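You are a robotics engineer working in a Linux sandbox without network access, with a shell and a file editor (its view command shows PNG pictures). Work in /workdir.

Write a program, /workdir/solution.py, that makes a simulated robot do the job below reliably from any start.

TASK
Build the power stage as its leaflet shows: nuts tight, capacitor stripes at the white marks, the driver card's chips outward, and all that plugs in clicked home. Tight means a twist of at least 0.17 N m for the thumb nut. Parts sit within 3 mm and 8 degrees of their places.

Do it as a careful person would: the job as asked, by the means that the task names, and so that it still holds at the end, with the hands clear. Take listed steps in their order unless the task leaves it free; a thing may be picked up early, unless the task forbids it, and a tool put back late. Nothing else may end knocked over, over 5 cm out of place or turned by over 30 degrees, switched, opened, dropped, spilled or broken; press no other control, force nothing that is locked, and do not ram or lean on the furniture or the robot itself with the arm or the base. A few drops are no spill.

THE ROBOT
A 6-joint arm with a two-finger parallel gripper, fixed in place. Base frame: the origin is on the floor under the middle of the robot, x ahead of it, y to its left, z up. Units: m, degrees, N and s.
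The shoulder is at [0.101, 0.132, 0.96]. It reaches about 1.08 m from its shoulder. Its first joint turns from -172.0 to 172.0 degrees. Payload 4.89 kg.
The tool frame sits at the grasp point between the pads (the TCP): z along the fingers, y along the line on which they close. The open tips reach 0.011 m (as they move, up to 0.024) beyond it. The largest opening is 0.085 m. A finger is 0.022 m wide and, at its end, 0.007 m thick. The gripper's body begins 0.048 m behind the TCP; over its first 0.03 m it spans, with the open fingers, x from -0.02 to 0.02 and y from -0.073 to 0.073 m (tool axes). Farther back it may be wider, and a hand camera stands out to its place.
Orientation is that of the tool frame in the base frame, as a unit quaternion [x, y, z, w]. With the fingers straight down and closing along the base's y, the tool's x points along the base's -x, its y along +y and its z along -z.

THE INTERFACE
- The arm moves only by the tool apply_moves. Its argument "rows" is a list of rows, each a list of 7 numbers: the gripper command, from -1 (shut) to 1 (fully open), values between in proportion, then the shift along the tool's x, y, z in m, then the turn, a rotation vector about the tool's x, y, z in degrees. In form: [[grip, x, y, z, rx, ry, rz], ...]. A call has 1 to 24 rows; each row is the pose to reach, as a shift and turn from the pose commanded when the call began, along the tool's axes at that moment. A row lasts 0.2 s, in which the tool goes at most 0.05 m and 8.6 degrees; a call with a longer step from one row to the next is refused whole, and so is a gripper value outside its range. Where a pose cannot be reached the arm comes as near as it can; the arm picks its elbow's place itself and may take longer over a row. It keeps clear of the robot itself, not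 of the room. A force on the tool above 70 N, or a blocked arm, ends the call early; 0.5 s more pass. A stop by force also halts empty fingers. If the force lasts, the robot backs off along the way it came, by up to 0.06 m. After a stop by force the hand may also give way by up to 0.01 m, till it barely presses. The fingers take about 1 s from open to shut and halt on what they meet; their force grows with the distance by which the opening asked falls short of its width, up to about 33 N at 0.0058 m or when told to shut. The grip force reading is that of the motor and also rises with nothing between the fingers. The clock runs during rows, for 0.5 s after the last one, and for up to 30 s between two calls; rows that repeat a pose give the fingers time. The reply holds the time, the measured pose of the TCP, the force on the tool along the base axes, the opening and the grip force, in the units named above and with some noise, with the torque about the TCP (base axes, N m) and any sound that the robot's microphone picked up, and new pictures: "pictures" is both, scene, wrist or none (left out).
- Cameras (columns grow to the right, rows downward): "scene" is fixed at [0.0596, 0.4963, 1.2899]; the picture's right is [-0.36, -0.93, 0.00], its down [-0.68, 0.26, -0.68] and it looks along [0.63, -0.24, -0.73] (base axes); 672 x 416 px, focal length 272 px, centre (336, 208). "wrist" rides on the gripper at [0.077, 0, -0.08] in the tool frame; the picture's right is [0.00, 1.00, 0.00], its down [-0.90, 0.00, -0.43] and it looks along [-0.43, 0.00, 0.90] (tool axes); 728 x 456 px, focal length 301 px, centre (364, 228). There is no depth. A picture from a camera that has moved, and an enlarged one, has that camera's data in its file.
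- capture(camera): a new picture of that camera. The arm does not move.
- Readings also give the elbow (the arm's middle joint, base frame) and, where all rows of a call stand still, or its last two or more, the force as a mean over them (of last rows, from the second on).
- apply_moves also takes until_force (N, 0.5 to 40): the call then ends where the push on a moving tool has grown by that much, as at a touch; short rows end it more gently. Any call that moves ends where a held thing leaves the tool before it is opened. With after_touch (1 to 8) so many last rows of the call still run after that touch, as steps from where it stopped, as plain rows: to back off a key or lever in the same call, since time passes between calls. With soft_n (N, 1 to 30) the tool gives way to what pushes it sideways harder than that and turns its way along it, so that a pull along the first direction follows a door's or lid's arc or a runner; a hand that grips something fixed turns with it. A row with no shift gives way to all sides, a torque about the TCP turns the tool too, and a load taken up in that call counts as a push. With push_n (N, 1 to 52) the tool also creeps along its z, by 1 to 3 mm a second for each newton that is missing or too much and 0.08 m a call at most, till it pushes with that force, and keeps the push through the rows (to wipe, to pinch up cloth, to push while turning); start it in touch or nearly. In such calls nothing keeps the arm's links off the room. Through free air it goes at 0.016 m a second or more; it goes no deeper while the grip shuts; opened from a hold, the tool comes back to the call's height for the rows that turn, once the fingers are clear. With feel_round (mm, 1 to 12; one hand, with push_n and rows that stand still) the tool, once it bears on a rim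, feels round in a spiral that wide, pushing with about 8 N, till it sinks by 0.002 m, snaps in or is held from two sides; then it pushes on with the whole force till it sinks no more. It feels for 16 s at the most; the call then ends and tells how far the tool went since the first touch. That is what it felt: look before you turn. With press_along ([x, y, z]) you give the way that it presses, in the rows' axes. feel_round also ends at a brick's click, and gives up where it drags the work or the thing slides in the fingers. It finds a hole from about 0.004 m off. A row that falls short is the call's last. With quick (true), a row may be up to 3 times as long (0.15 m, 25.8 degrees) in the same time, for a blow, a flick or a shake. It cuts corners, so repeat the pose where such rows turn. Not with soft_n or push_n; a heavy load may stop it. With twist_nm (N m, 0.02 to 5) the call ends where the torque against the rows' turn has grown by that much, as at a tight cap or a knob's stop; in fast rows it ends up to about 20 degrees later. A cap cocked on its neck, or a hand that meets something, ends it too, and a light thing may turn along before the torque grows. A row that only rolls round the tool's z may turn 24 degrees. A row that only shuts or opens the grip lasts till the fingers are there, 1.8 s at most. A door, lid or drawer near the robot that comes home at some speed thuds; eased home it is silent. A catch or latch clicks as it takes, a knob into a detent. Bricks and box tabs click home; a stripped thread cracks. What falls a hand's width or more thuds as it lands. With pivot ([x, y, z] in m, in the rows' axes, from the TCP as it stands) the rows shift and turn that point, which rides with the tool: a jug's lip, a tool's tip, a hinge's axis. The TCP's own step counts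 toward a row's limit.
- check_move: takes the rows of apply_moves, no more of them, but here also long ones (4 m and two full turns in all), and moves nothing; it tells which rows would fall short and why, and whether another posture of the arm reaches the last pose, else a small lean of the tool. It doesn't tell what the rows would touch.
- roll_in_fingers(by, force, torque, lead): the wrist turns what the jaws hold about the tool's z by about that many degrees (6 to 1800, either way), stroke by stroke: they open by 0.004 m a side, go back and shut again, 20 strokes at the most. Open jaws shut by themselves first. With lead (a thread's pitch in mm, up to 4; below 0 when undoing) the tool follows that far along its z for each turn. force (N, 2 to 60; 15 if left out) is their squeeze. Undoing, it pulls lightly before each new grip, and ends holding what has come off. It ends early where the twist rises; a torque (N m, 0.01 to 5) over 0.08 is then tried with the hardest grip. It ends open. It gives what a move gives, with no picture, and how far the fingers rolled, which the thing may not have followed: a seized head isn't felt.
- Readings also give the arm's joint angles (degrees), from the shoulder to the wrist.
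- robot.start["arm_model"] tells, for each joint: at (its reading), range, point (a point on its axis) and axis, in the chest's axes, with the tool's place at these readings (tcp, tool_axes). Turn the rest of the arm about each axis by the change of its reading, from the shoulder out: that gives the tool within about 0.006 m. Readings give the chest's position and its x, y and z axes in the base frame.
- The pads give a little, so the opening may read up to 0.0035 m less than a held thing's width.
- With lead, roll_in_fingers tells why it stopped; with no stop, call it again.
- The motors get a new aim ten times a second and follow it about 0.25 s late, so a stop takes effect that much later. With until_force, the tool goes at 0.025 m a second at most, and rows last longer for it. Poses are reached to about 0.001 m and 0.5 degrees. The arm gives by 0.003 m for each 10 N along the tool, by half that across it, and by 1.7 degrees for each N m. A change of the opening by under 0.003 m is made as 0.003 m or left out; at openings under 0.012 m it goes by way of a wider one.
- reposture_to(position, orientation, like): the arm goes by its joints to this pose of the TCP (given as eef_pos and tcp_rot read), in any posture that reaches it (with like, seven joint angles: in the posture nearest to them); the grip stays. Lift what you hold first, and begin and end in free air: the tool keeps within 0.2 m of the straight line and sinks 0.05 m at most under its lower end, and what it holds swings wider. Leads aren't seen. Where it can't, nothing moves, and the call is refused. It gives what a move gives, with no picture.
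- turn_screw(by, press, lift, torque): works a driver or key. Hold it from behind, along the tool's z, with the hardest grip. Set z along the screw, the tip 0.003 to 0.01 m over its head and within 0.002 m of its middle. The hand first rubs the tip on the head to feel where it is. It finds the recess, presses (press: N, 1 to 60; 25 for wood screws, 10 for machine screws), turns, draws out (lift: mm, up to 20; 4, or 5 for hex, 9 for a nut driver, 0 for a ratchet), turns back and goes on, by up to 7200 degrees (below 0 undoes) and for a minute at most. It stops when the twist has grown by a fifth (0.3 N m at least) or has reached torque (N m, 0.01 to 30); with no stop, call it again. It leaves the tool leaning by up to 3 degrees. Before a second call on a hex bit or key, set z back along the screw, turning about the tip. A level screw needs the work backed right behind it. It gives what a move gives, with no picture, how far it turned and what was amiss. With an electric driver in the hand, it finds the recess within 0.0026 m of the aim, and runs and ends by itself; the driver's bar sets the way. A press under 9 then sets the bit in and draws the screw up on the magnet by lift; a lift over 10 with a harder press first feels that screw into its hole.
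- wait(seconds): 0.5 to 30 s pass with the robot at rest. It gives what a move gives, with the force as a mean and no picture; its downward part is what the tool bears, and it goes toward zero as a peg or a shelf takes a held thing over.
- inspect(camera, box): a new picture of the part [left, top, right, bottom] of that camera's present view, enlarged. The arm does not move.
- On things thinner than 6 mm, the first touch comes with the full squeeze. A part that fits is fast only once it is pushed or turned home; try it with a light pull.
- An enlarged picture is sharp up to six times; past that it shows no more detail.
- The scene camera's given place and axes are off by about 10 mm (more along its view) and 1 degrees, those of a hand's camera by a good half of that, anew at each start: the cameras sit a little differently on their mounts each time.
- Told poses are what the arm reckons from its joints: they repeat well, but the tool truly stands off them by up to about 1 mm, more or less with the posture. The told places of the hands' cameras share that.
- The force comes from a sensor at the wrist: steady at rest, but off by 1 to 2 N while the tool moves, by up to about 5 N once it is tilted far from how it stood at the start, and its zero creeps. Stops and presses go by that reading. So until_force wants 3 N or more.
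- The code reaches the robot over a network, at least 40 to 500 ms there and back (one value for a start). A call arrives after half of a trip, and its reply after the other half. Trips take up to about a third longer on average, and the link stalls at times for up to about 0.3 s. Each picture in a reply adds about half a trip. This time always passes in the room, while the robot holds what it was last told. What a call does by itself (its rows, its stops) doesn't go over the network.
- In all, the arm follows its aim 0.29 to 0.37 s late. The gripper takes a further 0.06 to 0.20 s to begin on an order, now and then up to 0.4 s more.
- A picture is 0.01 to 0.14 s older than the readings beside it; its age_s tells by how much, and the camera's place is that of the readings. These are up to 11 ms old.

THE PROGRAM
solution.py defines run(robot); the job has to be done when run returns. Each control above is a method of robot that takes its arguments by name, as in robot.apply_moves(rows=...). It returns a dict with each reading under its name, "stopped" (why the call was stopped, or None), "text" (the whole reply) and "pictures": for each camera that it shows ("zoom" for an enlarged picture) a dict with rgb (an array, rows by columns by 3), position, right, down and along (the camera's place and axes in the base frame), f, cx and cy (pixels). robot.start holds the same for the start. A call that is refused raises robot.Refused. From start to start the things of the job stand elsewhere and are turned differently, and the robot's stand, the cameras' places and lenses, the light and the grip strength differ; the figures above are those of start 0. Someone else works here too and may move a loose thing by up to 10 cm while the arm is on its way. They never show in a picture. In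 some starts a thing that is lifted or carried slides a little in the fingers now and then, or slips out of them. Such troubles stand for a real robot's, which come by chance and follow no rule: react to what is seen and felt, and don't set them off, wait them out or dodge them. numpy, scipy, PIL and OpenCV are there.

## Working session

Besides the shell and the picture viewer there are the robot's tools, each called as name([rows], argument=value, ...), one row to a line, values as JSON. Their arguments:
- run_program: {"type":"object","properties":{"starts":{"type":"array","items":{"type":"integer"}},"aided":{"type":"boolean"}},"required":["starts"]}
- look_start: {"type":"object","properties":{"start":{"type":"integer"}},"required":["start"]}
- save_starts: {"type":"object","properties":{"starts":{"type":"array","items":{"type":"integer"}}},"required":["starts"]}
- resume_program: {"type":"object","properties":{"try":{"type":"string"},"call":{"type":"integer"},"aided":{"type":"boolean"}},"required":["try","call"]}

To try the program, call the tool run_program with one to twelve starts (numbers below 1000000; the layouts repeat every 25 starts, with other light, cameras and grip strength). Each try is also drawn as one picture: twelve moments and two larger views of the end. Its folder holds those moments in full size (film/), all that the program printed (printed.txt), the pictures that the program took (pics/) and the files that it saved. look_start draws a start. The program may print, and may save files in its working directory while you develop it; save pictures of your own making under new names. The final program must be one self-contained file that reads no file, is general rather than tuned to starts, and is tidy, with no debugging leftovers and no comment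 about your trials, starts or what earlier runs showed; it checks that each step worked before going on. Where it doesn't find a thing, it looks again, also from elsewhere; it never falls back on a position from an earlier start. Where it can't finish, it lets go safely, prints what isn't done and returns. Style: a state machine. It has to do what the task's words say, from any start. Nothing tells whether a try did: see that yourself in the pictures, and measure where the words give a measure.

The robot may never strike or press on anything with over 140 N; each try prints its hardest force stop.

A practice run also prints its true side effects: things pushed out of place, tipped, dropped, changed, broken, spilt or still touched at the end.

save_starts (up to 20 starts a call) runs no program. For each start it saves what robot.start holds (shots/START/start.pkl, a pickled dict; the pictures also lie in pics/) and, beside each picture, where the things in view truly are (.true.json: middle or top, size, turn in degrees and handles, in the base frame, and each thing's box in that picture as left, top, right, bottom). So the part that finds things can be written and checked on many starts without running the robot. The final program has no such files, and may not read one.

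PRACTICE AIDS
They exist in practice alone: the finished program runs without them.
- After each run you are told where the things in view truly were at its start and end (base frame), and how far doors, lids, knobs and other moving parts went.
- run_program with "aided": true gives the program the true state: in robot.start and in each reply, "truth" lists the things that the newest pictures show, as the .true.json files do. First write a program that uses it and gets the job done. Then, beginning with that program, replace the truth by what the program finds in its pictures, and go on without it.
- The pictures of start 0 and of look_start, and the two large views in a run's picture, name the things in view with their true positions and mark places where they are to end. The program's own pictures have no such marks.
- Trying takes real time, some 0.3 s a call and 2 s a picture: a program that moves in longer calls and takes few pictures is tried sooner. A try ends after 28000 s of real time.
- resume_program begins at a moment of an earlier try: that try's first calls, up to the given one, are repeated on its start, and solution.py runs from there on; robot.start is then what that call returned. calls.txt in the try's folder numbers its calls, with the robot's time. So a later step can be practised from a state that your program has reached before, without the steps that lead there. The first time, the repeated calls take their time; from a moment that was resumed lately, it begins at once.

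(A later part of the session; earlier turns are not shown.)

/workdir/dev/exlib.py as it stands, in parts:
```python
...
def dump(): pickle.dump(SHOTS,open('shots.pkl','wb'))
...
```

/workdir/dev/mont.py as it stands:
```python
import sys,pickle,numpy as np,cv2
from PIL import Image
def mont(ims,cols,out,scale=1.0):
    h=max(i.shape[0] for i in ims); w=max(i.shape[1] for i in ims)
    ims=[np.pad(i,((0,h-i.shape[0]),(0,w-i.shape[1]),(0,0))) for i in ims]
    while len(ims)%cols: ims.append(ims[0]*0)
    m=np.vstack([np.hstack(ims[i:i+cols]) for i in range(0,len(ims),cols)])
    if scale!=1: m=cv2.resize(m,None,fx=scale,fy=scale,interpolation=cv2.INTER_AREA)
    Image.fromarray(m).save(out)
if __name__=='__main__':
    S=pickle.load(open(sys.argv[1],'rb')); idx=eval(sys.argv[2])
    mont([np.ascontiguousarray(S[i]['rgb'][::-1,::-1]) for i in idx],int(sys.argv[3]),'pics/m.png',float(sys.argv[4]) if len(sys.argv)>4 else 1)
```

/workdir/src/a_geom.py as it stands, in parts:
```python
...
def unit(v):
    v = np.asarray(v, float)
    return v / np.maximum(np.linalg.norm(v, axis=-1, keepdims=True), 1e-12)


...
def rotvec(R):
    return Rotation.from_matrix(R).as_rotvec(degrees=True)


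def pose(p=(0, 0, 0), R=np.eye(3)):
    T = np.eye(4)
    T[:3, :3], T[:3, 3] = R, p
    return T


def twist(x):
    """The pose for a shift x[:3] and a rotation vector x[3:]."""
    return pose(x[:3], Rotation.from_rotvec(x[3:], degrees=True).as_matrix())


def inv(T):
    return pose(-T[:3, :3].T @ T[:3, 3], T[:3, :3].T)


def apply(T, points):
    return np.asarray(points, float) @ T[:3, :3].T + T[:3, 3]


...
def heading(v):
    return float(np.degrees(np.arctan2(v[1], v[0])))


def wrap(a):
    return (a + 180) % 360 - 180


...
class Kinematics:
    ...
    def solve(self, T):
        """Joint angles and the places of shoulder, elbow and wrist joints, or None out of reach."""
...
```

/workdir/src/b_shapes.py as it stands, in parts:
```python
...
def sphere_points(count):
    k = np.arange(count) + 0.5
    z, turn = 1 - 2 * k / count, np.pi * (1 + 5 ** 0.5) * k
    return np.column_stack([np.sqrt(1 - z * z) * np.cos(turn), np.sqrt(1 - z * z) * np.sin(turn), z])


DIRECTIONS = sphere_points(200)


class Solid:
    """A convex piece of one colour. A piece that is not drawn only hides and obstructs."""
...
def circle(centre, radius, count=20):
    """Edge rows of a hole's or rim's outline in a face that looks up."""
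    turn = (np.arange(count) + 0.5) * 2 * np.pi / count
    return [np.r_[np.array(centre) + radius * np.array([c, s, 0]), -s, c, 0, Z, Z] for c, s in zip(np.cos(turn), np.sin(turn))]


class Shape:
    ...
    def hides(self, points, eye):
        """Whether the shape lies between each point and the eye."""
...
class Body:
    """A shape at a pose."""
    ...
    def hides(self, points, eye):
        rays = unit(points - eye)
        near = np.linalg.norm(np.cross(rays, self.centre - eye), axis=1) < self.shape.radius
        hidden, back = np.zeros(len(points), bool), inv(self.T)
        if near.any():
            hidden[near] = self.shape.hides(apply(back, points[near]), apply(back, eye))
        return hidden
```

```bash
cd /workdir; cat dev/ortho.py dev/ba.py; ls pics runs/008_start0 runs/008_start0/pics | head -80; python3 - <<'E'
import pickle
s=pickle.load(open('shots/1/start.pkl','rb'))
print(s.keys())
import json
print(open('shots/1/'+[f for f in __import__('os').listdir('shots/1')][0]).read()[:100] if 0 else __import__('os').listdir('shots/1'))
S=pickle.load(open('runs/008_start2/shots.pkl','rb'))
for t in S[0]['start']: print(t)
E
```

```text
exec(open('/workdir/src/a_geom.py').read())
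import pickle,sys
from PIL import Image
sys.path.insert(0,'/workdir/dev')
from mont import mont
np.set_printoptions(suppress=True,linewidth=170,precision=2)
def proj(s,P):
    c=apply(inv(s['T']),P); return np.stack([s['cx']+s['f']*c[...,0]/c[...,2],s['cy']+s['f']*c[...,1]/c[...,2]],-1)
def ortho(s,o,ex,ey,xr,yr,res=5,tick=10):
    xs=np.arange(xr[0],xr[1],1/res); ys=np.arange(yr[1],yr[0],-1/res)
    P=np.array(o)+xs[None,:,None]*np.array(ex)+ys[:,None,None]*np.array(ey)
    uv=(proj(s,P)-.5).astype(np.float32)
    im=cv2.remap(s['rgb'],uv[...,0],uv[...,1],cv2.INTER_CUBIC)
    ov=im.copy()
    for x in range(int(np.ceil(xr[0]/tick))*tick,int(xr[1]),tick):
        k=round((x-xr[0])*res); cv2.line(ov,(k,0),(k,im.shape[0]),(255,0,255),1); cv2.putText(im,str(x),(k+2,11),0,.4,(255,255,0),1); cv2.putText(ov,str(x),(k+2,11),0,.4,(255,255,0),1)
    for y in range(int(np.ceil(yr[0]/tick))*tick,int(yr[1]),tick):
        k=round((yr[1]-y)*res); cv2.line(ov,(0,k),(im.shape[1],k),(255,0,255),1); cv2.putText(im,str(y),(2,k-2),0,.4,(255,255,0),1); cv2.putText(ov,str(y),(2,k-2),0,.4,(255,255,0),1)
    return cv2.addWeighted(im,.6,ov,.4,0)
exec(open('src/a_geom.py').read())
import pickle,sys,itertools
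np.set_printoptions(suppress=True,linewidth=150)
def camT(s): 
    R=np.column_stack([s['right'],s['down'],s['along']]); u,_,vt=np.linalg.svd(R)
    return inv(s['S'])@pose(np.array(s['position'])*1000,u@vt)
S=pickle.load(open(sys.argv[1],'rb')); idx=eval(sys.argv[2])
sift=cv2.SIFT_create(contrastThreshold=0.02)
F={}
for i in idx:
    k,d=sift.detectAndCompute(cv2.cvtColor(S[i]['rgb'],cv2.COLOR_RGB2GRAY),None)
    p=np.array([x.pt for x in k])+0.5-0.25
    F[i]=(np.column_stack([(p[:,0]-S[i]['cx'])/S[i]['f'],(p[:,1]-S[i]['cy'])/S[i]['f'],np.ones(len(p))]),d)
M=[]
for i,j in itertools.combinations(idx,2):
    m=[a for a,b in cv2.BFMatcher().knnMatch(F[i][1],F[j][1],k=2) if a.distance<0.72*b.distance]
    for a in m: M.append((i,j,*F[i][0][a.queryIdx],*F[j][0][a.trainIdx]))
M=np.array(M); I=M[:,0].astype(int); J=M[:,1].astype(int); print(len(M))
T0=np.array([camT(s) for s in S])
def tri(x,per=None):
    T=T0@twist(x[:6])
    if per is not None:
        T=T.copy()
        for n,i in enumerate(idx): T[i]=T[i]@twist(per[6*n:6*n+6])
    def ray(k,v):
        v=v.copy(); r2=(v[:,:2]**2).sum(1,keepdims=True); v[:,:2]*=1+x[6]+x[7]*r2
        return unit(np.einsum('nij,nj->ni',T[k,:3,:3],v))
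    a,b=ray(I,M[:,2:5]),ray(J,M[:,5:8]); d=T[J,:3,3]-T[I,:3,3]; n=np.cross(a,b); nn=np.linalg.norm(n,axis=1)
    t=(np.cross(d,b)*n).sum(1)/nn**2
    return (d*n).sum(1)/nn*250/np.maximum(abs(t),20),T[I,:3,3]+a*t[:,None],nn
x=np.zeros(8)
for thr in (20,5,2,1):
    e,P,nn=tri(x); ok=(abs(e)<thr)&(abs(P[:,2]-20)<45)&(nn>0.12)&(abs(P[:,1])<120)
    x=optimize.least_squares(lambda x:np.r_[tri(x)[0][ok],x[:3]*.01,x[6:]*(1e4 if len(sys.argv)<4 else 0)],x,loss='soft_l1',f_scale=thr/6).x
    e=tri(x)[0][ok]; print(ok.sum(),np.round(x,3),np.median(abs(e))*1.48)
w=np.tile([1/.4]*3+[1/.06]*3,len(idx))*.6
y=optimize.least_squares(lambda y:np.r_[tri(y[:8],y[8:])[0][ok],y[8:]*w,y[:3]*.01,y[6:8]*(1e4 if len(sys.argv)<4 else 0)],np.r_[x,np.zeros(6*len(idx))],loss='soft_l1',f_scale=.15).x
e,P,nn=tri(y[:8],y[8:]); print(np.round(y[:8],3),np.median(abs(e[ok]))*1.48); print(np.round(y[8:].reshape(-1,6).std(0),3))
z=P[ok&(nn>.3)&(P[:,0]>20)&(P[:,0]<150)&(abs(P[:,1])<70),2]; print(np.percentile(z,[10,25,50,75,90]))
T=T0@twist(y[:6])
for n,i in enumerate(idx): T[i]=T[i]@twist(y[8+6*n:14+6*n])
for s,t in zip(S,T): s['T']=t
pickle.dump(S,open(sys.argv[1].replace('shots','cal'),'wb'))
pics:
fix.png
leaf.png
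m.png
m0.png
m1.png

runs/008_start0:
calls.txt
film
film.png
pics
printed.txt
shots.pkl
solution.py

runs/008_start0/pics:
000_scene.json
000_scene.png
000_wrist.json
000_wrist.png
003_zoom.json
003_zoom.png
006_zoom.json
006_zoom.png
010_zoom.json
010_zoom.png
012_zoom.json
012_zoom.png
015_zoom.json
015_zoom.png
017_zoom.json
017_zoom.png
020_zoom.json
020_zoom.png
022_zoom.json
022_zoom.png
025_zoom.json
025_zoom.png
027_zoom.json
027_zoom.png
030_zoom.json
030_zoom.png
032_zoom.json
032_zoom.png
035_zoom.json
035_zoom.png
037_zoom.json
037_zoom.png
040_zoom.json
040_zoom.png
042_zoom.json
042_zoom.png
045_zoom.json
045_zoom.png
047_zoom.json
047_zoom.png
050_zoom.json
050_zoom.png
052_zoom.json
052_zoom.png
055_zoom.json
055_zoom.png
057_zoom.json
057_zoom.png
060_zoom.json
060_zoom.png
062_zoom.json
062_zoom.png
065_zoom.json
065_zoom.png
067_zoom.json
067_zoom.png
070_zoom.json
070_zoom.png
072_zoom.json
072_zoom.png
075_zoom.json
075_zoom.png
077_zoom.json
dict_keys(['stopped', 'text', 't', 'eef_pos', 'tcp_rot', 'contact_force', 'wrist_torque', 'grip_width', 'gripper_force', 'joint angles', 'elbow', 'chest position', 'chest axes', 'pictures', 'arm_model'])
['start.pkl', 'pics']
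{'name': 'pink insulator plate', 'centre': [0.436, 0.691, 0.759], 'size': [0.038, 0.1, 0.002], 'yaw': -45.0, 'tilt': 0, 'foot_top_z': [0.758, 0.76]}
{'name': 'white switching module', 'centre': [0.344, 0.557, 0.769], 'size': [0.034, 0.094, 0.038], 'yaw': -58.0, 'tilt': 0, 'foot_top_z': [0.75, 0.788]}
{'name': 'pink insulator plate', 'centre': [0.383, 0.744, 0.759], 'size': [0.038, 0.1, 0.002], 'yaw': -45.0, 'tilt': 0, 'foot_top_z': [0.758, 0.76]}
{'name': 'white switching module', 'centre': [0.246, 0.626, 0.769], 'size': [0.034, 0.094, 0.038], 'yaw': 27.0, 'tilt': 0, 'foot_top_z': [0.75, 0.788]}
{'name': 'small square fan', 'centre': [0.253, 0.724, 0.78], 'size': [0.025, 0.06, 0.06], 'yaw': 180.0, 'tilt': 0, 'foot_top_z': [0.75, 0.81]}
{'name': 'thumb nut', 'centre': [0.343, 0.435, 0.755], 'size': [0.025, 0.025, 0.041], 'yaw': -110.0, 'tilt': 58, 'foot_top_z': [0.731, 0.779]}
{'name': 'thumb nut', 'centre': [0.408, 0.45, 0.77], 'size': [0.025, 0.025, 0.041], 'yaw': -45.0, 'tilt': 0, 'foot_top_z': [0.75, 0.791]}
{'name': 'thumb nut', 'centre': [0.443, 0.415, 0.77], 'size': [0.025, 0.025, 0.041], 'yaw': -45.0, 'tilt': 0, 'foot_top_z': [0.75, 0.791]}
{'name': 'thumb nut', 'centre': [0.557, 0.343, 0.762], 'size': [0.025, 0.025, 0.041], 'yaw': -80.0, 'tilt': 88, 'foot_top_z': [0.749, 0.775]}
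{'name': 'red bus bar', 'centre': [0.634, 0.25, 0.762], 'size': [0.142, 0.014, 0.02], 'yaw': -48.0, 'tilt': 90, 'foot_top_z': [0.75, 0.774]}
{'name': 'blue bus bar', 'centre': [0.56, 0.27, 0.766], 'size': [0.142, 0.014, 0.02], 'yaw': -45.0, 'tilt': 0, 'foot_top_z': [0.756, 0.776]}
{'name': 'striped capacitor', 'centre': [0.631, 0.175, 0.768], 'size': [0.035, 0.035, 0.05], 'yaw': -159.0, 'tilt': 90, 'foot_top_z': [0.748, 0.787]}
{'name': 'striped capacitor', 'centre': [0.773, 0.134, 0.768], 'size': [0.035, 0.035, 0.05], 'yaw': 123.0, 'tilt': 90, 'foot_top_z': [0.748, 0.787]}
{'name': 'striped capacitor', 'centre': [0.877, 0.079, 0.758], 'size': [0.035, 0.035, 0.05], 'yaw': -51.0, 'tilt': 90, 'foot_top_z': [0.733, 0.782]}
{'name': 'main transformer', 'centre': [0.727, 0.24, 0.772], 'size': [0.056, 0.046, 0.056], 'yaw': -50.0, 'tilt': 93, 'foot_top_z': [0.747, 0.796]}
{'name': 'orange start relay', 'centre': [0.73, 0.095, 0.761], 'size': [0.028, 0.022, 0.03], 'yaw': -132.0, 'tilt': 90, 'foot_top_z': [0.75, 0.772]}
```

View /workdir/start0/pics/000_scene.png

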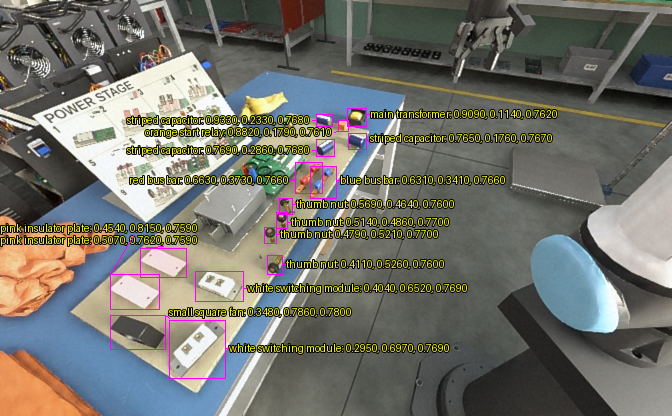

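```bash
cd /workdir; python3 - <<'E'
import sys,pickle,numpy as np
sys.path.insert(0,'dev')
from mont import mont
ims=[]
for n in (2,3,17):
    S=pickle.load(open(f'runs/008_start{n}/shots.pkl','rb'))
    ims+=[np.ascontiguousarray(S[i]['rgb'][::-1,::-1]) for i in (4,5,6,7)]
mont(ims,4,'pics/m.png',.68)
E
```

```text
(no output)
```

View /workdir/pics/m.png

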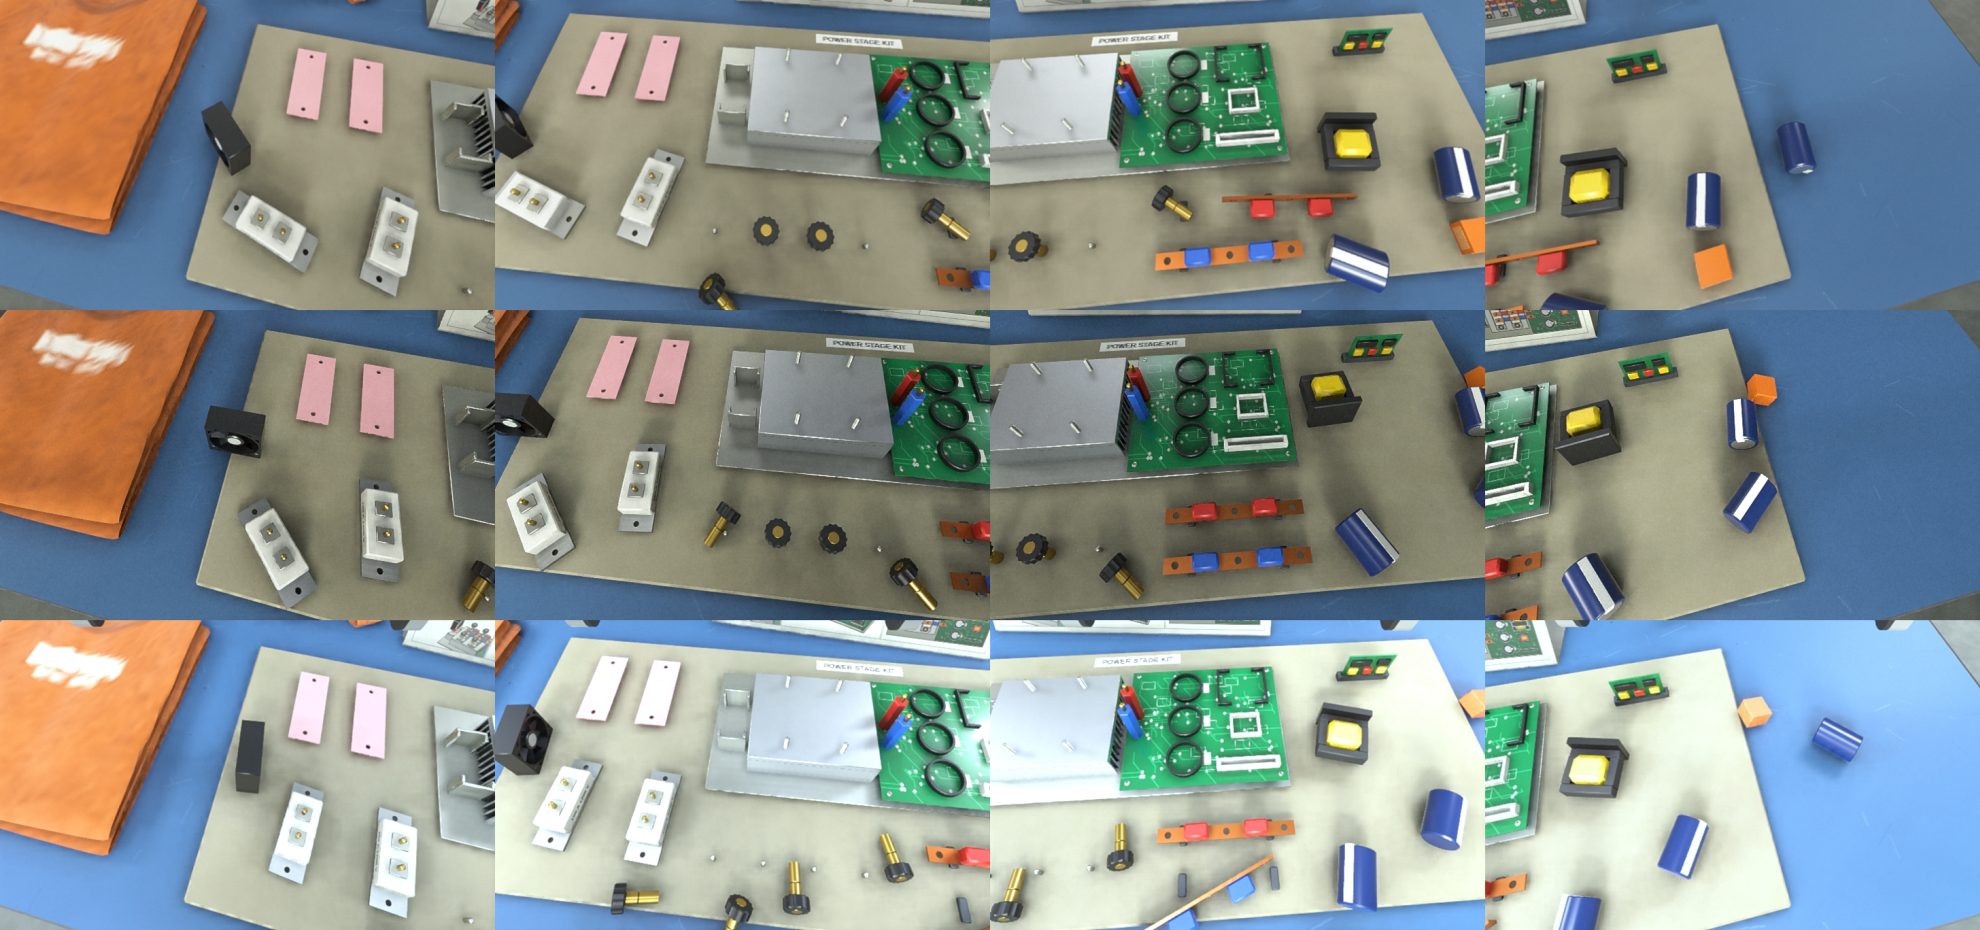

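View /workdir/pics/leaf.png

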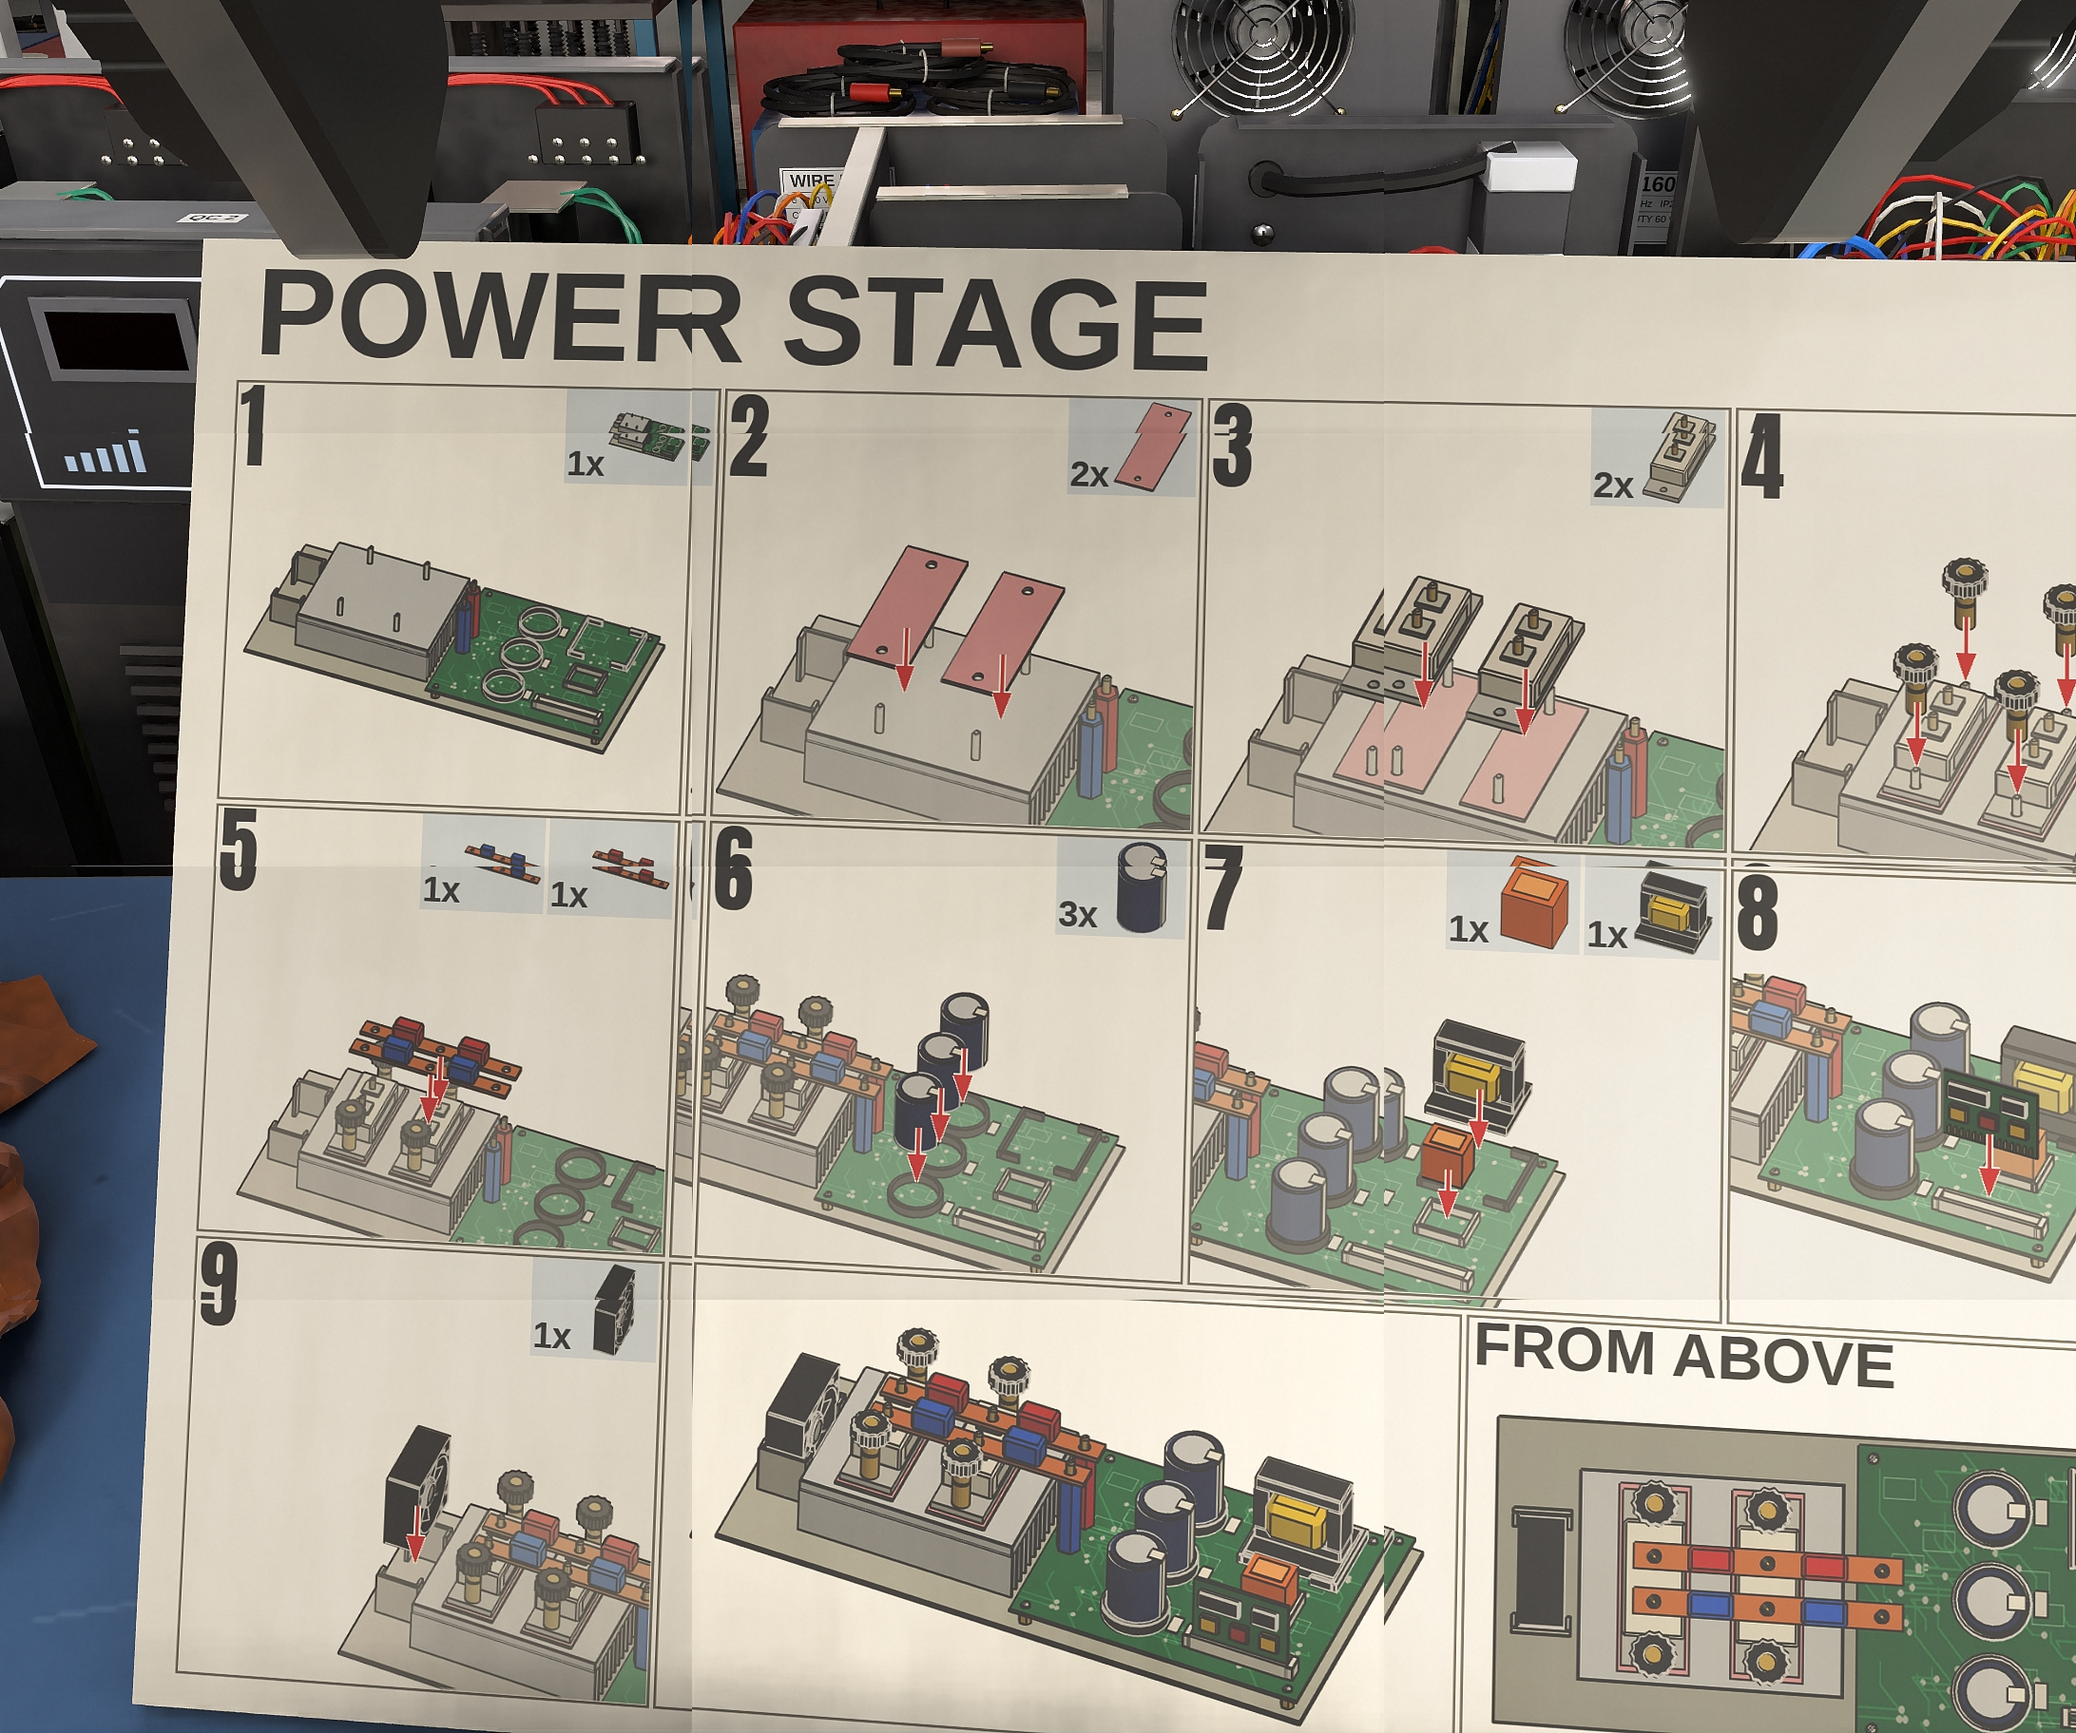

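```bash
cd /workdir; cat > src/d_vision.py <<'E'


# ---------------------------------------------------------------- pictures

class View:
    """A picture, with the pose T of its camera (x right, y down, z along) and the pose that the robot told."""

    def __init__(self, picture):
        self.rgb, self.f = np.ascontiguousarray(picture["rgb"], np.uint8), picture["f"]
        self.principal = np.array([picture["cx"], picture["cy"]]) - 0.5
        self.size = np.array(self.rgb.shape[1::-1])
        axes = np.column_stack([picture[k] for k in ("right", "down", "along")])
        self.T = self.told = pose(np.array(picture["position"]) * 1000, Rotation.from_matrix(axes).as_matrix())
        self.hand = []

    @property
    def eye(self):
        return self.T[:3, 3]

    def project(self, points):
        """Pixels and depths of points."""
        seen = (points - self.eye) @ self.T[:3, :3]
        depth = np.maximum(seen[..., 2], 1.0)
        return self.principal + self.f * seen[..., :2] / depth[..., None], depth

    def shows(self, pixels, margin=0):
        return ((pixels >= margin) & (pixels <= self.size - 1 - margin)).all(-1)

    def rays(self, pixels):
        """The step for each mm of depth behind the pixels."""
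        return (pixels - self.principal) / self.f @ self.T[:3, :2].T + self.T[:3, 2]

    def on_level(self, pixels, z):
        rays = self.rays(pixels)
        return self.eye + rays * ((z - self.eye[2]) / np.minimum(rays[..., 2:], -1e-3))

    @cached_property
    def features(self):
        """Brightness and two colour differences, on a log scale."""
        red, green, blue = cv2.split(np.log(cv2.GaussianBlur(self.rgb.astype(np.float32), (0, 0), 0.8) + 25))
        return cv2.merge([(red + green + blue) * 0.27, (red - green) * 1.2, (blue - green) * 1.2])

    def render(self, bodies):
        """Depth and colour index of the bodies and of the robot's hand, at half the picture's size."""
        columns, rows = self.size // 2
        u = ((2 * np.arange(columns) + 0.5 - self.principal[0]) / self.f).astype(np.float32)
        v = ((2 * np.arange(rows) + 0.5 - self.principal[1]) / self.f).astype(np.float32)
        nearness, colour = np.full((rows, columns), 1e-5, np.float32), np.full((rows, columns), COLOUR_INDEX["other"])
        for body in [*bodies, *self.hand]:
            T = inv(self.T) @ body.T
            for solid in body.shape.solids:
                points, window = apply(T, solid.points), np.s_[:, :]
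                if points[:, 2].min() > 1:
                    pixels = (self.principal + self.f * points[:, :2] / points[:, 2:]) / 2
                    (left, top), (right, bottom) = np.clip([pixels.min(0), pixels.max(0) + 2], 0, (columns, rows)).astype(int)
                    window = np.s_[top:bottom, left:right]
                planes = solid.planes @ inv(T)
                front = planes[:, 3] > 0
                if not nearness[window].size or not front.any():
                    continue
                a, b, c = (-planes[:, :3] / (planes[:, 3:] + 1e-9)).T.astype(np.float32)[:, :, None, None]
                cuts = a * u[window[1]] + (b * v[window[0], None] + c)
                entry = cuts[front].min(0)
                hit = (entry > cuts[~front].max(0)) & (entry > nearness[window])
                nearness[window][hit], colour[window][hit] = entry[hit], COLOUR_INDEX[solid.colour]
        return 1 / nearness, colour


def lookup(image, pixels):
    """Values of a half-size image at pixels of the whole picture."""
    column = np.clip((pixels[..., 0] + 0.5) * 0.5, 0, image.shape[1] - 1).astype(np.int32)
    row = np.clip((pixels[..., 1] + 0.5) * 0.5, 0, image.shape[0] - 1).astype(np.int32)
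    return image[row, column]


# ---------------------------------------------------------------- fitting by edges

class Outline:
    """The edges of a body that a view should show, to be matched with those of its picture."""

    def __init__(self, view, body, depth=None):
        self.view, self.body = view, body
        rows, owner = body.shape.edges
        toward = apply(inv(body.T), view.eye) - rows[:, :3]
        first, second = (toward * rows[:, 6:9]).sum(1) > 0, (toward * rows[:, 9:]).sum(1) > 0
        crease = ((rows[:, 6:9] * rows[:, 9:]).sum(1) < 0.5) | (owner < 0)
        rows = rows[(first != second) | (first & second & crease)]
        lifted = apply(body.T, rows[:, :3] + 0.03 * (rows[:, 6:9] + rows[:, 9:]))
        pixels, far = view.project(lifted)
        seen = view.shows(pixels, 4)
        if depth is not None:
            seen &= lookup(depth, pixels) > far - 4
        seen[seen] = ~body.hides(lifted[seen], view.eye)
        self.rows = rows[seen]

    def match(self, reach):
        """For each edge point: its place, the way across the edge, the offset found that way, and a weight."""
        view, T = self.view, self.body.T
        points = apply(T, self.rows[:, :3])
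        if not len(points):
            return points, points, np.zeros(0), np.zeros(0)
        pixels, depth = view.project(points)
        along = unit(view.project(points + 0.1 * self.rows[:, 3:6] @ T[:3, :3].T)[0] - pixels)
        across, scale = along[:, ::-1] * (1, -1), depth / view.f
        span = min(int(2.2 * reach / np.median(scale)), 60) + 3
        steps, profile = np.arange(-span, span + 1), 0
        for side in (-1.5, 0, 1.5):
            at = (pixels[:, None] + steps[:, None] * across[:, None] + side * along[:, None]).astype(np.float32)
            profile += cv2.remap(view.features, at, None, cv2.INTER_LINEAR, borderMode=cv2.BORDER_REPLICATE) / 3
        slope = np.linalg.norm(profile[:, 2:] - profile[:, :-2], axis=2)
        before, here, after = slope[:, :-2], slope[:, 1:-1], slope[:, 2:]
        merit = (here >= after) * (here > before) * np.sqrt(here) * np.exp(-0.5 * (steps[2:-2] * scale[:, None] / reach) ** 2)
        best = np.arange(len(points)), merit.argmax(1)
        bend = np.minimum(before[best] - 2 * here[best] + after[best], -1e-6)
        offset = steps[2:-2][best[1]] + np.clip(0.5 * (before[best] - after[best]) / bend, -0.5, 0.5)
        weight = np.clip((here[best] - 0.03) / 0.12, 0, 1) * (merit[best] > 0)
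        way = np.column_stack([across, -((pixels - view.principal) * across).sum(1) / view.f]) @ view.T[:3, :3].T
        return points, way, offset * scale, weight


def jacobian(points, way, centre):
    """How far points move along their ways with a twist about the centre."""
    return np.hstack([way, np.radians(np.cross(points - centre, way))])


def robust_step(A, offset, weight, reach, stiffness, slack=0):
    """The step that best takes up the offsets, against springs that are stretched by slack already."""
    x = np.zeros(A.shape[1])
    for _ in range(4):
        w = weight / (1 + ((offset - A @ x) / (0.5 * reach)) ** 2)
        x = np.linalg.solve(A.T @ (A * w[:, None]) + stiffness, A.T @ (w * offset) - stiffness @ (slack + 0 * x))
    return x


def fit_edges(body, views, depths=None, reaches=(2, 2, 1.5, 1, 1, 0.6, 0.6, 0.4), prior=None):
    """Moves the body onto its edges in the views; returns the share of the edges that were met.

    A prior is the expected pose with the stiffness that holds the body to it.
    """
    for k, reach in enumerate(reaches):
        if k % 3 == 0:
            outlines = [Outline(view, body, depth) for view, depth in zip(views, depths or [None] * len(views))]
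        points, way, offset, weight = map(np.concatenate, zip(*(outline.match(reach) for outline in outlines)))
        if len(points) < 12:
            return 0.0
        centre, stiffness, slack = body.centre, np.diag([0.3] * 3 + [0.03] * 3), 0
        if prior:
            expected, stiffness = prior
            slack = np.r_[centre - apply(expected, body.shape.middle), rotvec(body.T[:3, :3] @ expected[:3, :3].T)]
        step = robust_step(jacobian(points, way, centre), offset, weight, reach, stiffness, slack)
        body.T = pose(centre) @ twist(step) @ pose(-centre) @ body.T
    return float(np.mean(weight * (np.abs(offset) < max(0.45, reaches[-1]))))


def calibrate(views, station, mount):
    """The station's pose and the correction of the camera's mount, from views that each stand fitted to the chassis."""
    marks = np.array([(x, y, 30) for x in (-150, 180) for y in (-70, 70)])

    def unpack(x):
        return station @ twist(np.r_[x[:3], 0, 0, x[3]]), mount @ twist(x[4:])

    def misfit(x):
        place, correction = unpack(x)
        errors = [(apply(inv(view.told @ correction) @ place, marks) - apply(inv(view.T), marks)) * (1, 1, 0.4) for view in views]
        return np.r_[np.ravel(errors), 0.02 * x[4:]]

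    result = optimize.least_squares(misfit, np.zeros(10), loss="soft_l1", f_scale=0.4)
    return *unpack(result.x), float(np.sqrt(np.mean(result.fun ** 2)))
E
python3 - <<'E'
import re
p='/workdir/src/b_shapes.py'; s=open(p).read()
s=s.replace('''DIRECTIONS = sphere_points(200)
''','''DIRECTIONS = sphere_points(200)
COLOUR_INDEX = {name: i for i, name in enumerate(
    "other board table metal green red blue brass white black pink copper navy orange yellow".split())}
''')
open(p,'w').write(s)
E
cat > dev/lib.py <<'E'
import glob,pickle,sys,time,os
for _f in sorted(glob.glob('/workdir/src/*.py')): exec(compile(open(_f).read(),_f,'exec'))
from PIL import Image
sys.path.insert(0,'/workdir/dev')
from mont import mont
np.set_printoptions(suppress=True,linewidth=170,precision=2)
RUNS=(0,2,3,4,5,7,8,9,13,15,16,17)
def over(v,bs,depth=None,sc=1,col=(255,0,255)):
    im=cv2.resize(v.rgb,None,fx=sc,fy=sc,interpolation=cv2.INTER_CUBIC)
    for b in bs:
        for p in v.project(apply(b.T,Outline(v,b,depth).rows[:,:3]))[0]: cv2.circle(im,(int(((p[0]+.5)*sc-.5)*16),int(((p[1]+.5)*sc-.5)*16)),14,col,-1,cv2.LINE_AA,4)
    return np.ascontiguousarray(im[::-1,::-1])
def ortho(v,o,ex,ey,xr,yr,res=5,tick=10):
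    xs=np.arange(xr[0],xr[1],1/res); ys=np.arange(yr[1],yr[0],-1/res)
    P=np.array(o)+xs[None,:,None]*np.array(ex)+ys[:,None,None]*np.array(ey)
    uv=v.project(P)[0].astype(np.float32)
    im=cv2.remap(v.rgb,uv[...,0],uv[...,1],cv2.INTER_CUBIC)
    ov=im.copy()
    for x in range(int(np.ceil(xr[0]/tick))*tick,int(xr[1]),tick):
        k=round((x-xr[0])*res); cv2.line(ov,(k,0),(k,im.shape[0]),(255,0,255),1); cv2.putText(im,str(x),(k+2,11),0,.4,(255,255,0),1); cv2.putText(ov,str(x),(k+2,11),0,.4,(255,255,0),1)
    for y in range(int(np.ceil(yr[0]/tick))*tick,int(yr[1]),tick):
        k=round((yr[1]-y)*res); cv2.line(ov,(0,k),(im.shape[1],k),(255,0,255),1); cv2.putText(im,str(y),(2,k-2),0,.4,(255,255,0),1); cv2.putText(ov,str(y),(2,k-2),0,.4,(255,255,0),1)
    return cv2.addWeighted(im,.6,ov,.4,0)
E
cat > dev/t_cal.py <<'E'
exec(open('/workdir/dev/lib.py').read())
out={}
for n in RUNS:
    S=pickle.load(open(f'runs/008_start{n}/shots.pkl','rb')); t=time.time()
    V=[View(s) for s in S if s['tag']=='chassis']; st=S[0]['S']; sc=[]
    for v in V:
        v.T=inv(st)@v.told; b=Body(CHASSIS,np.eye(4))
        sc.append(fit_edges(b,[v],reaches=(10,10,8,8,6,6,4,4,3,3,2,2,1.5,1,1,.6,.6,.4))); v.T=inv(b.T)@v.T
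    st2,m,e=calibrate(V,st,np.eye(4)); d=inv(st)@st2
    print(n,np.round(sc,2),'st',d[:3,3],round(rotvec(d[:3,:3])[2],2),'m',m[:3,3],rotvec(m[:3,:3]),round(e,2),round(time.time()-t,1))
    out[n]=(st2,m)
pickle.dump(out,open('dev/cal8.pkl','wb'))
E
python3 dev/t_cal.py
```

```text
0 [0.67 0.65 0.71 0.6 ] st [ 1.   -0.94  0.36] -0.28 m [ 3.76  1.95 -1.89] [-0.5  -0.04  0.82] 0.23 1.8
2 [0.55 0.52 0.61 0.5 ] st [-0.21 -0.35 -0.54] -0.25 m [2.44 3.4  7.47] [ 0.56 -0.59  0.13] 0.33 1.4
3 [0.63 0.55 0.71 0.54] st [0.23 1.92 0.53] -0.39 m [ 6.49 -5.08 10.27] [0.21 0.31 0.35] 0.24 1.4
4 [0.64 0.55 0.65 0.57] st [-0.07 -0.33 -0.14] -0.08 m [ 8.63  5.75 -8.3 ] [0.31 0.21 0.15] 0.28 1.4
5 [0.71 0.66 0.72 0.63] st [-0.2   0.02 -1.39] -0.29 m [2.57 0.52 2.27] [ 0.41 -0.01 -0.03] 0.17 1.4
7 [0.54 0.49 0.55 0.48] st [ 0.71 -0.67 -0.83] -0.2 m [  1.47   8.55 -12.02] [ 0.04 -0.14  0.13] 0.2 1.4
8 [0.59 0.54 0.61 0.54] st [-0.48 -0.25 -0.6 ] -0.5 m [ 2.83  7.12 -2.93] [-0.01 -0.24  0.52] 0.17 1.3
9 [0.59 0.55 0.61 0.51] st [ 0.73 -1.06 -0.47] -0.04 m [-4.48  1.19 -3.64] [-0.28 -0.39  0.13] 0.27 1.3
13 [0.51 0.43 0.58 0.51] st [-0.09  1.16  0.75] -0.02 m [ 3.33 -0.75  8.06] [-0.17  0.75  0.34] 0.24 1.4
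15 [0.68 0.66 0.71 0.6 ] st [ 0.43 -0.67  0.02] 0.17 m [1.03 0.76 1.44] [-0.18 -0.07 -0.03] 0.18 1.4
16 [0.65 0.56 0.65 0.57] st [ 0.76 -0.84 -0.78] -0.33 m [-1.5   0.73 -2.57] [ 0.27 -0.4  -0.14] 0.2 1.4
17 [0.55 0.53 0.6  0.22] st [-0.78  0.26  4.36] 1.29 m [-0.48  8.52  4.25] [ 0.08  0.5  -1.94] 1.55 1.3
```

```bash
cd /workdir; cat > dev/t_cal.py <<'E'
exec(open('/workdir/dev/lib.py').read())
out={}
for n in RUNS:
    S=pickle.load(open(f'runs/008_start{n}/shots.pkl','rb')); t=time.time()
    V=[View(s) for s in S if s['tag']=='chassis']; st=st2=S[0]['S']; m=np.eye(4)
    for it in range(2):
        sc=[]
        for v in V:
            v.T=inv(st2)@v.told@m; b=Body(CHASSIS,np.eye(4))
            sc.append(fit_edges(b,[v],reaches=(10,10,8,8,6,6,4,4,3,3,2,2,1.5,1,1,.6,.6,.4)[it*6:])); v.T=inv(b.T)@v.T
        st2,m,e=calibrate([v for v,s in zip(V,sc) if s>.35],st,np.eye(4)); d=inv(st)@st2
    print(n,np.round(sc,2),'st',d[:3,3],round(rotvec(d[:3,:3])[2],2),'m',m[:3,3],rotvec(m[:3,:3]),round(e,2),round(time.time()-t,1))
    out[n]=(st2,m)
pickle.dump(out,open('dev/cal8.pkl','wb'))
E
python3 dev/t_cal.py | tail -1
cat >> dev/lib.py <<'E'
def load(n):
    S=pickle.load(open(f'/workdir/runs/008_start{n}/shots.pkl','rb')); st,m=pickle.load(open('/workdir/dev/cal8.pkl','rb'))[n]; V=[]
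    for s in S:
        v=View(s); v.T=inv(st)@v.told@m; v.tag=s['tag']; v.tool=inv(st)@pose(np.array(s['eef'])*1000,Rotation.from_quat(s['rot']).as_matrix()); V.append(v)
    return V,[(t['name'],apply(inv(st),np.array(t['centre'])*1000),wrap(t['yaw']-heading(st[:3,0])),t['tilt']) for t in S[0]['start']]
E
python3 - <<'E'
exec(open('/workdir/dev/lib.py').read())
V,th=load(17); W,_=load(3); U,_=load(9)
sv=lambda V,k:[v for v in V if v.tag=='survey'][k]
ims=[ortho(sv(V,0),(0,0,0),X,Y,(-560,-260),(-230,170),2,20),ortho(sv(V,1),(0,0,0),X,Y,(-260,40),(-230,170),2,20),ortho(sv(V,2),(0,0,0),X,Y,(0,300),(-230,170),2,20),
ortho(sv(W,3),(0,0,0),X,Y,(260,560),(-230,170),2,20),ortho(sv(U,0),(0,0,0),X,Y,(-560,-260),(-230,170),2,20),ortho(sv(U,3),(0,0,0),X,Y,(260,560),(-230,170),2,20)]
mont(ims,3,'pics/m.png')
E
```

```text
17 [0.55 0.53 0.6  0.56] st [-0.73  0.29 -0.63] -0.05 m [0.73 5.57 8.59] [ 0.08 -0.07 -0.79] 0.3 1.9
```

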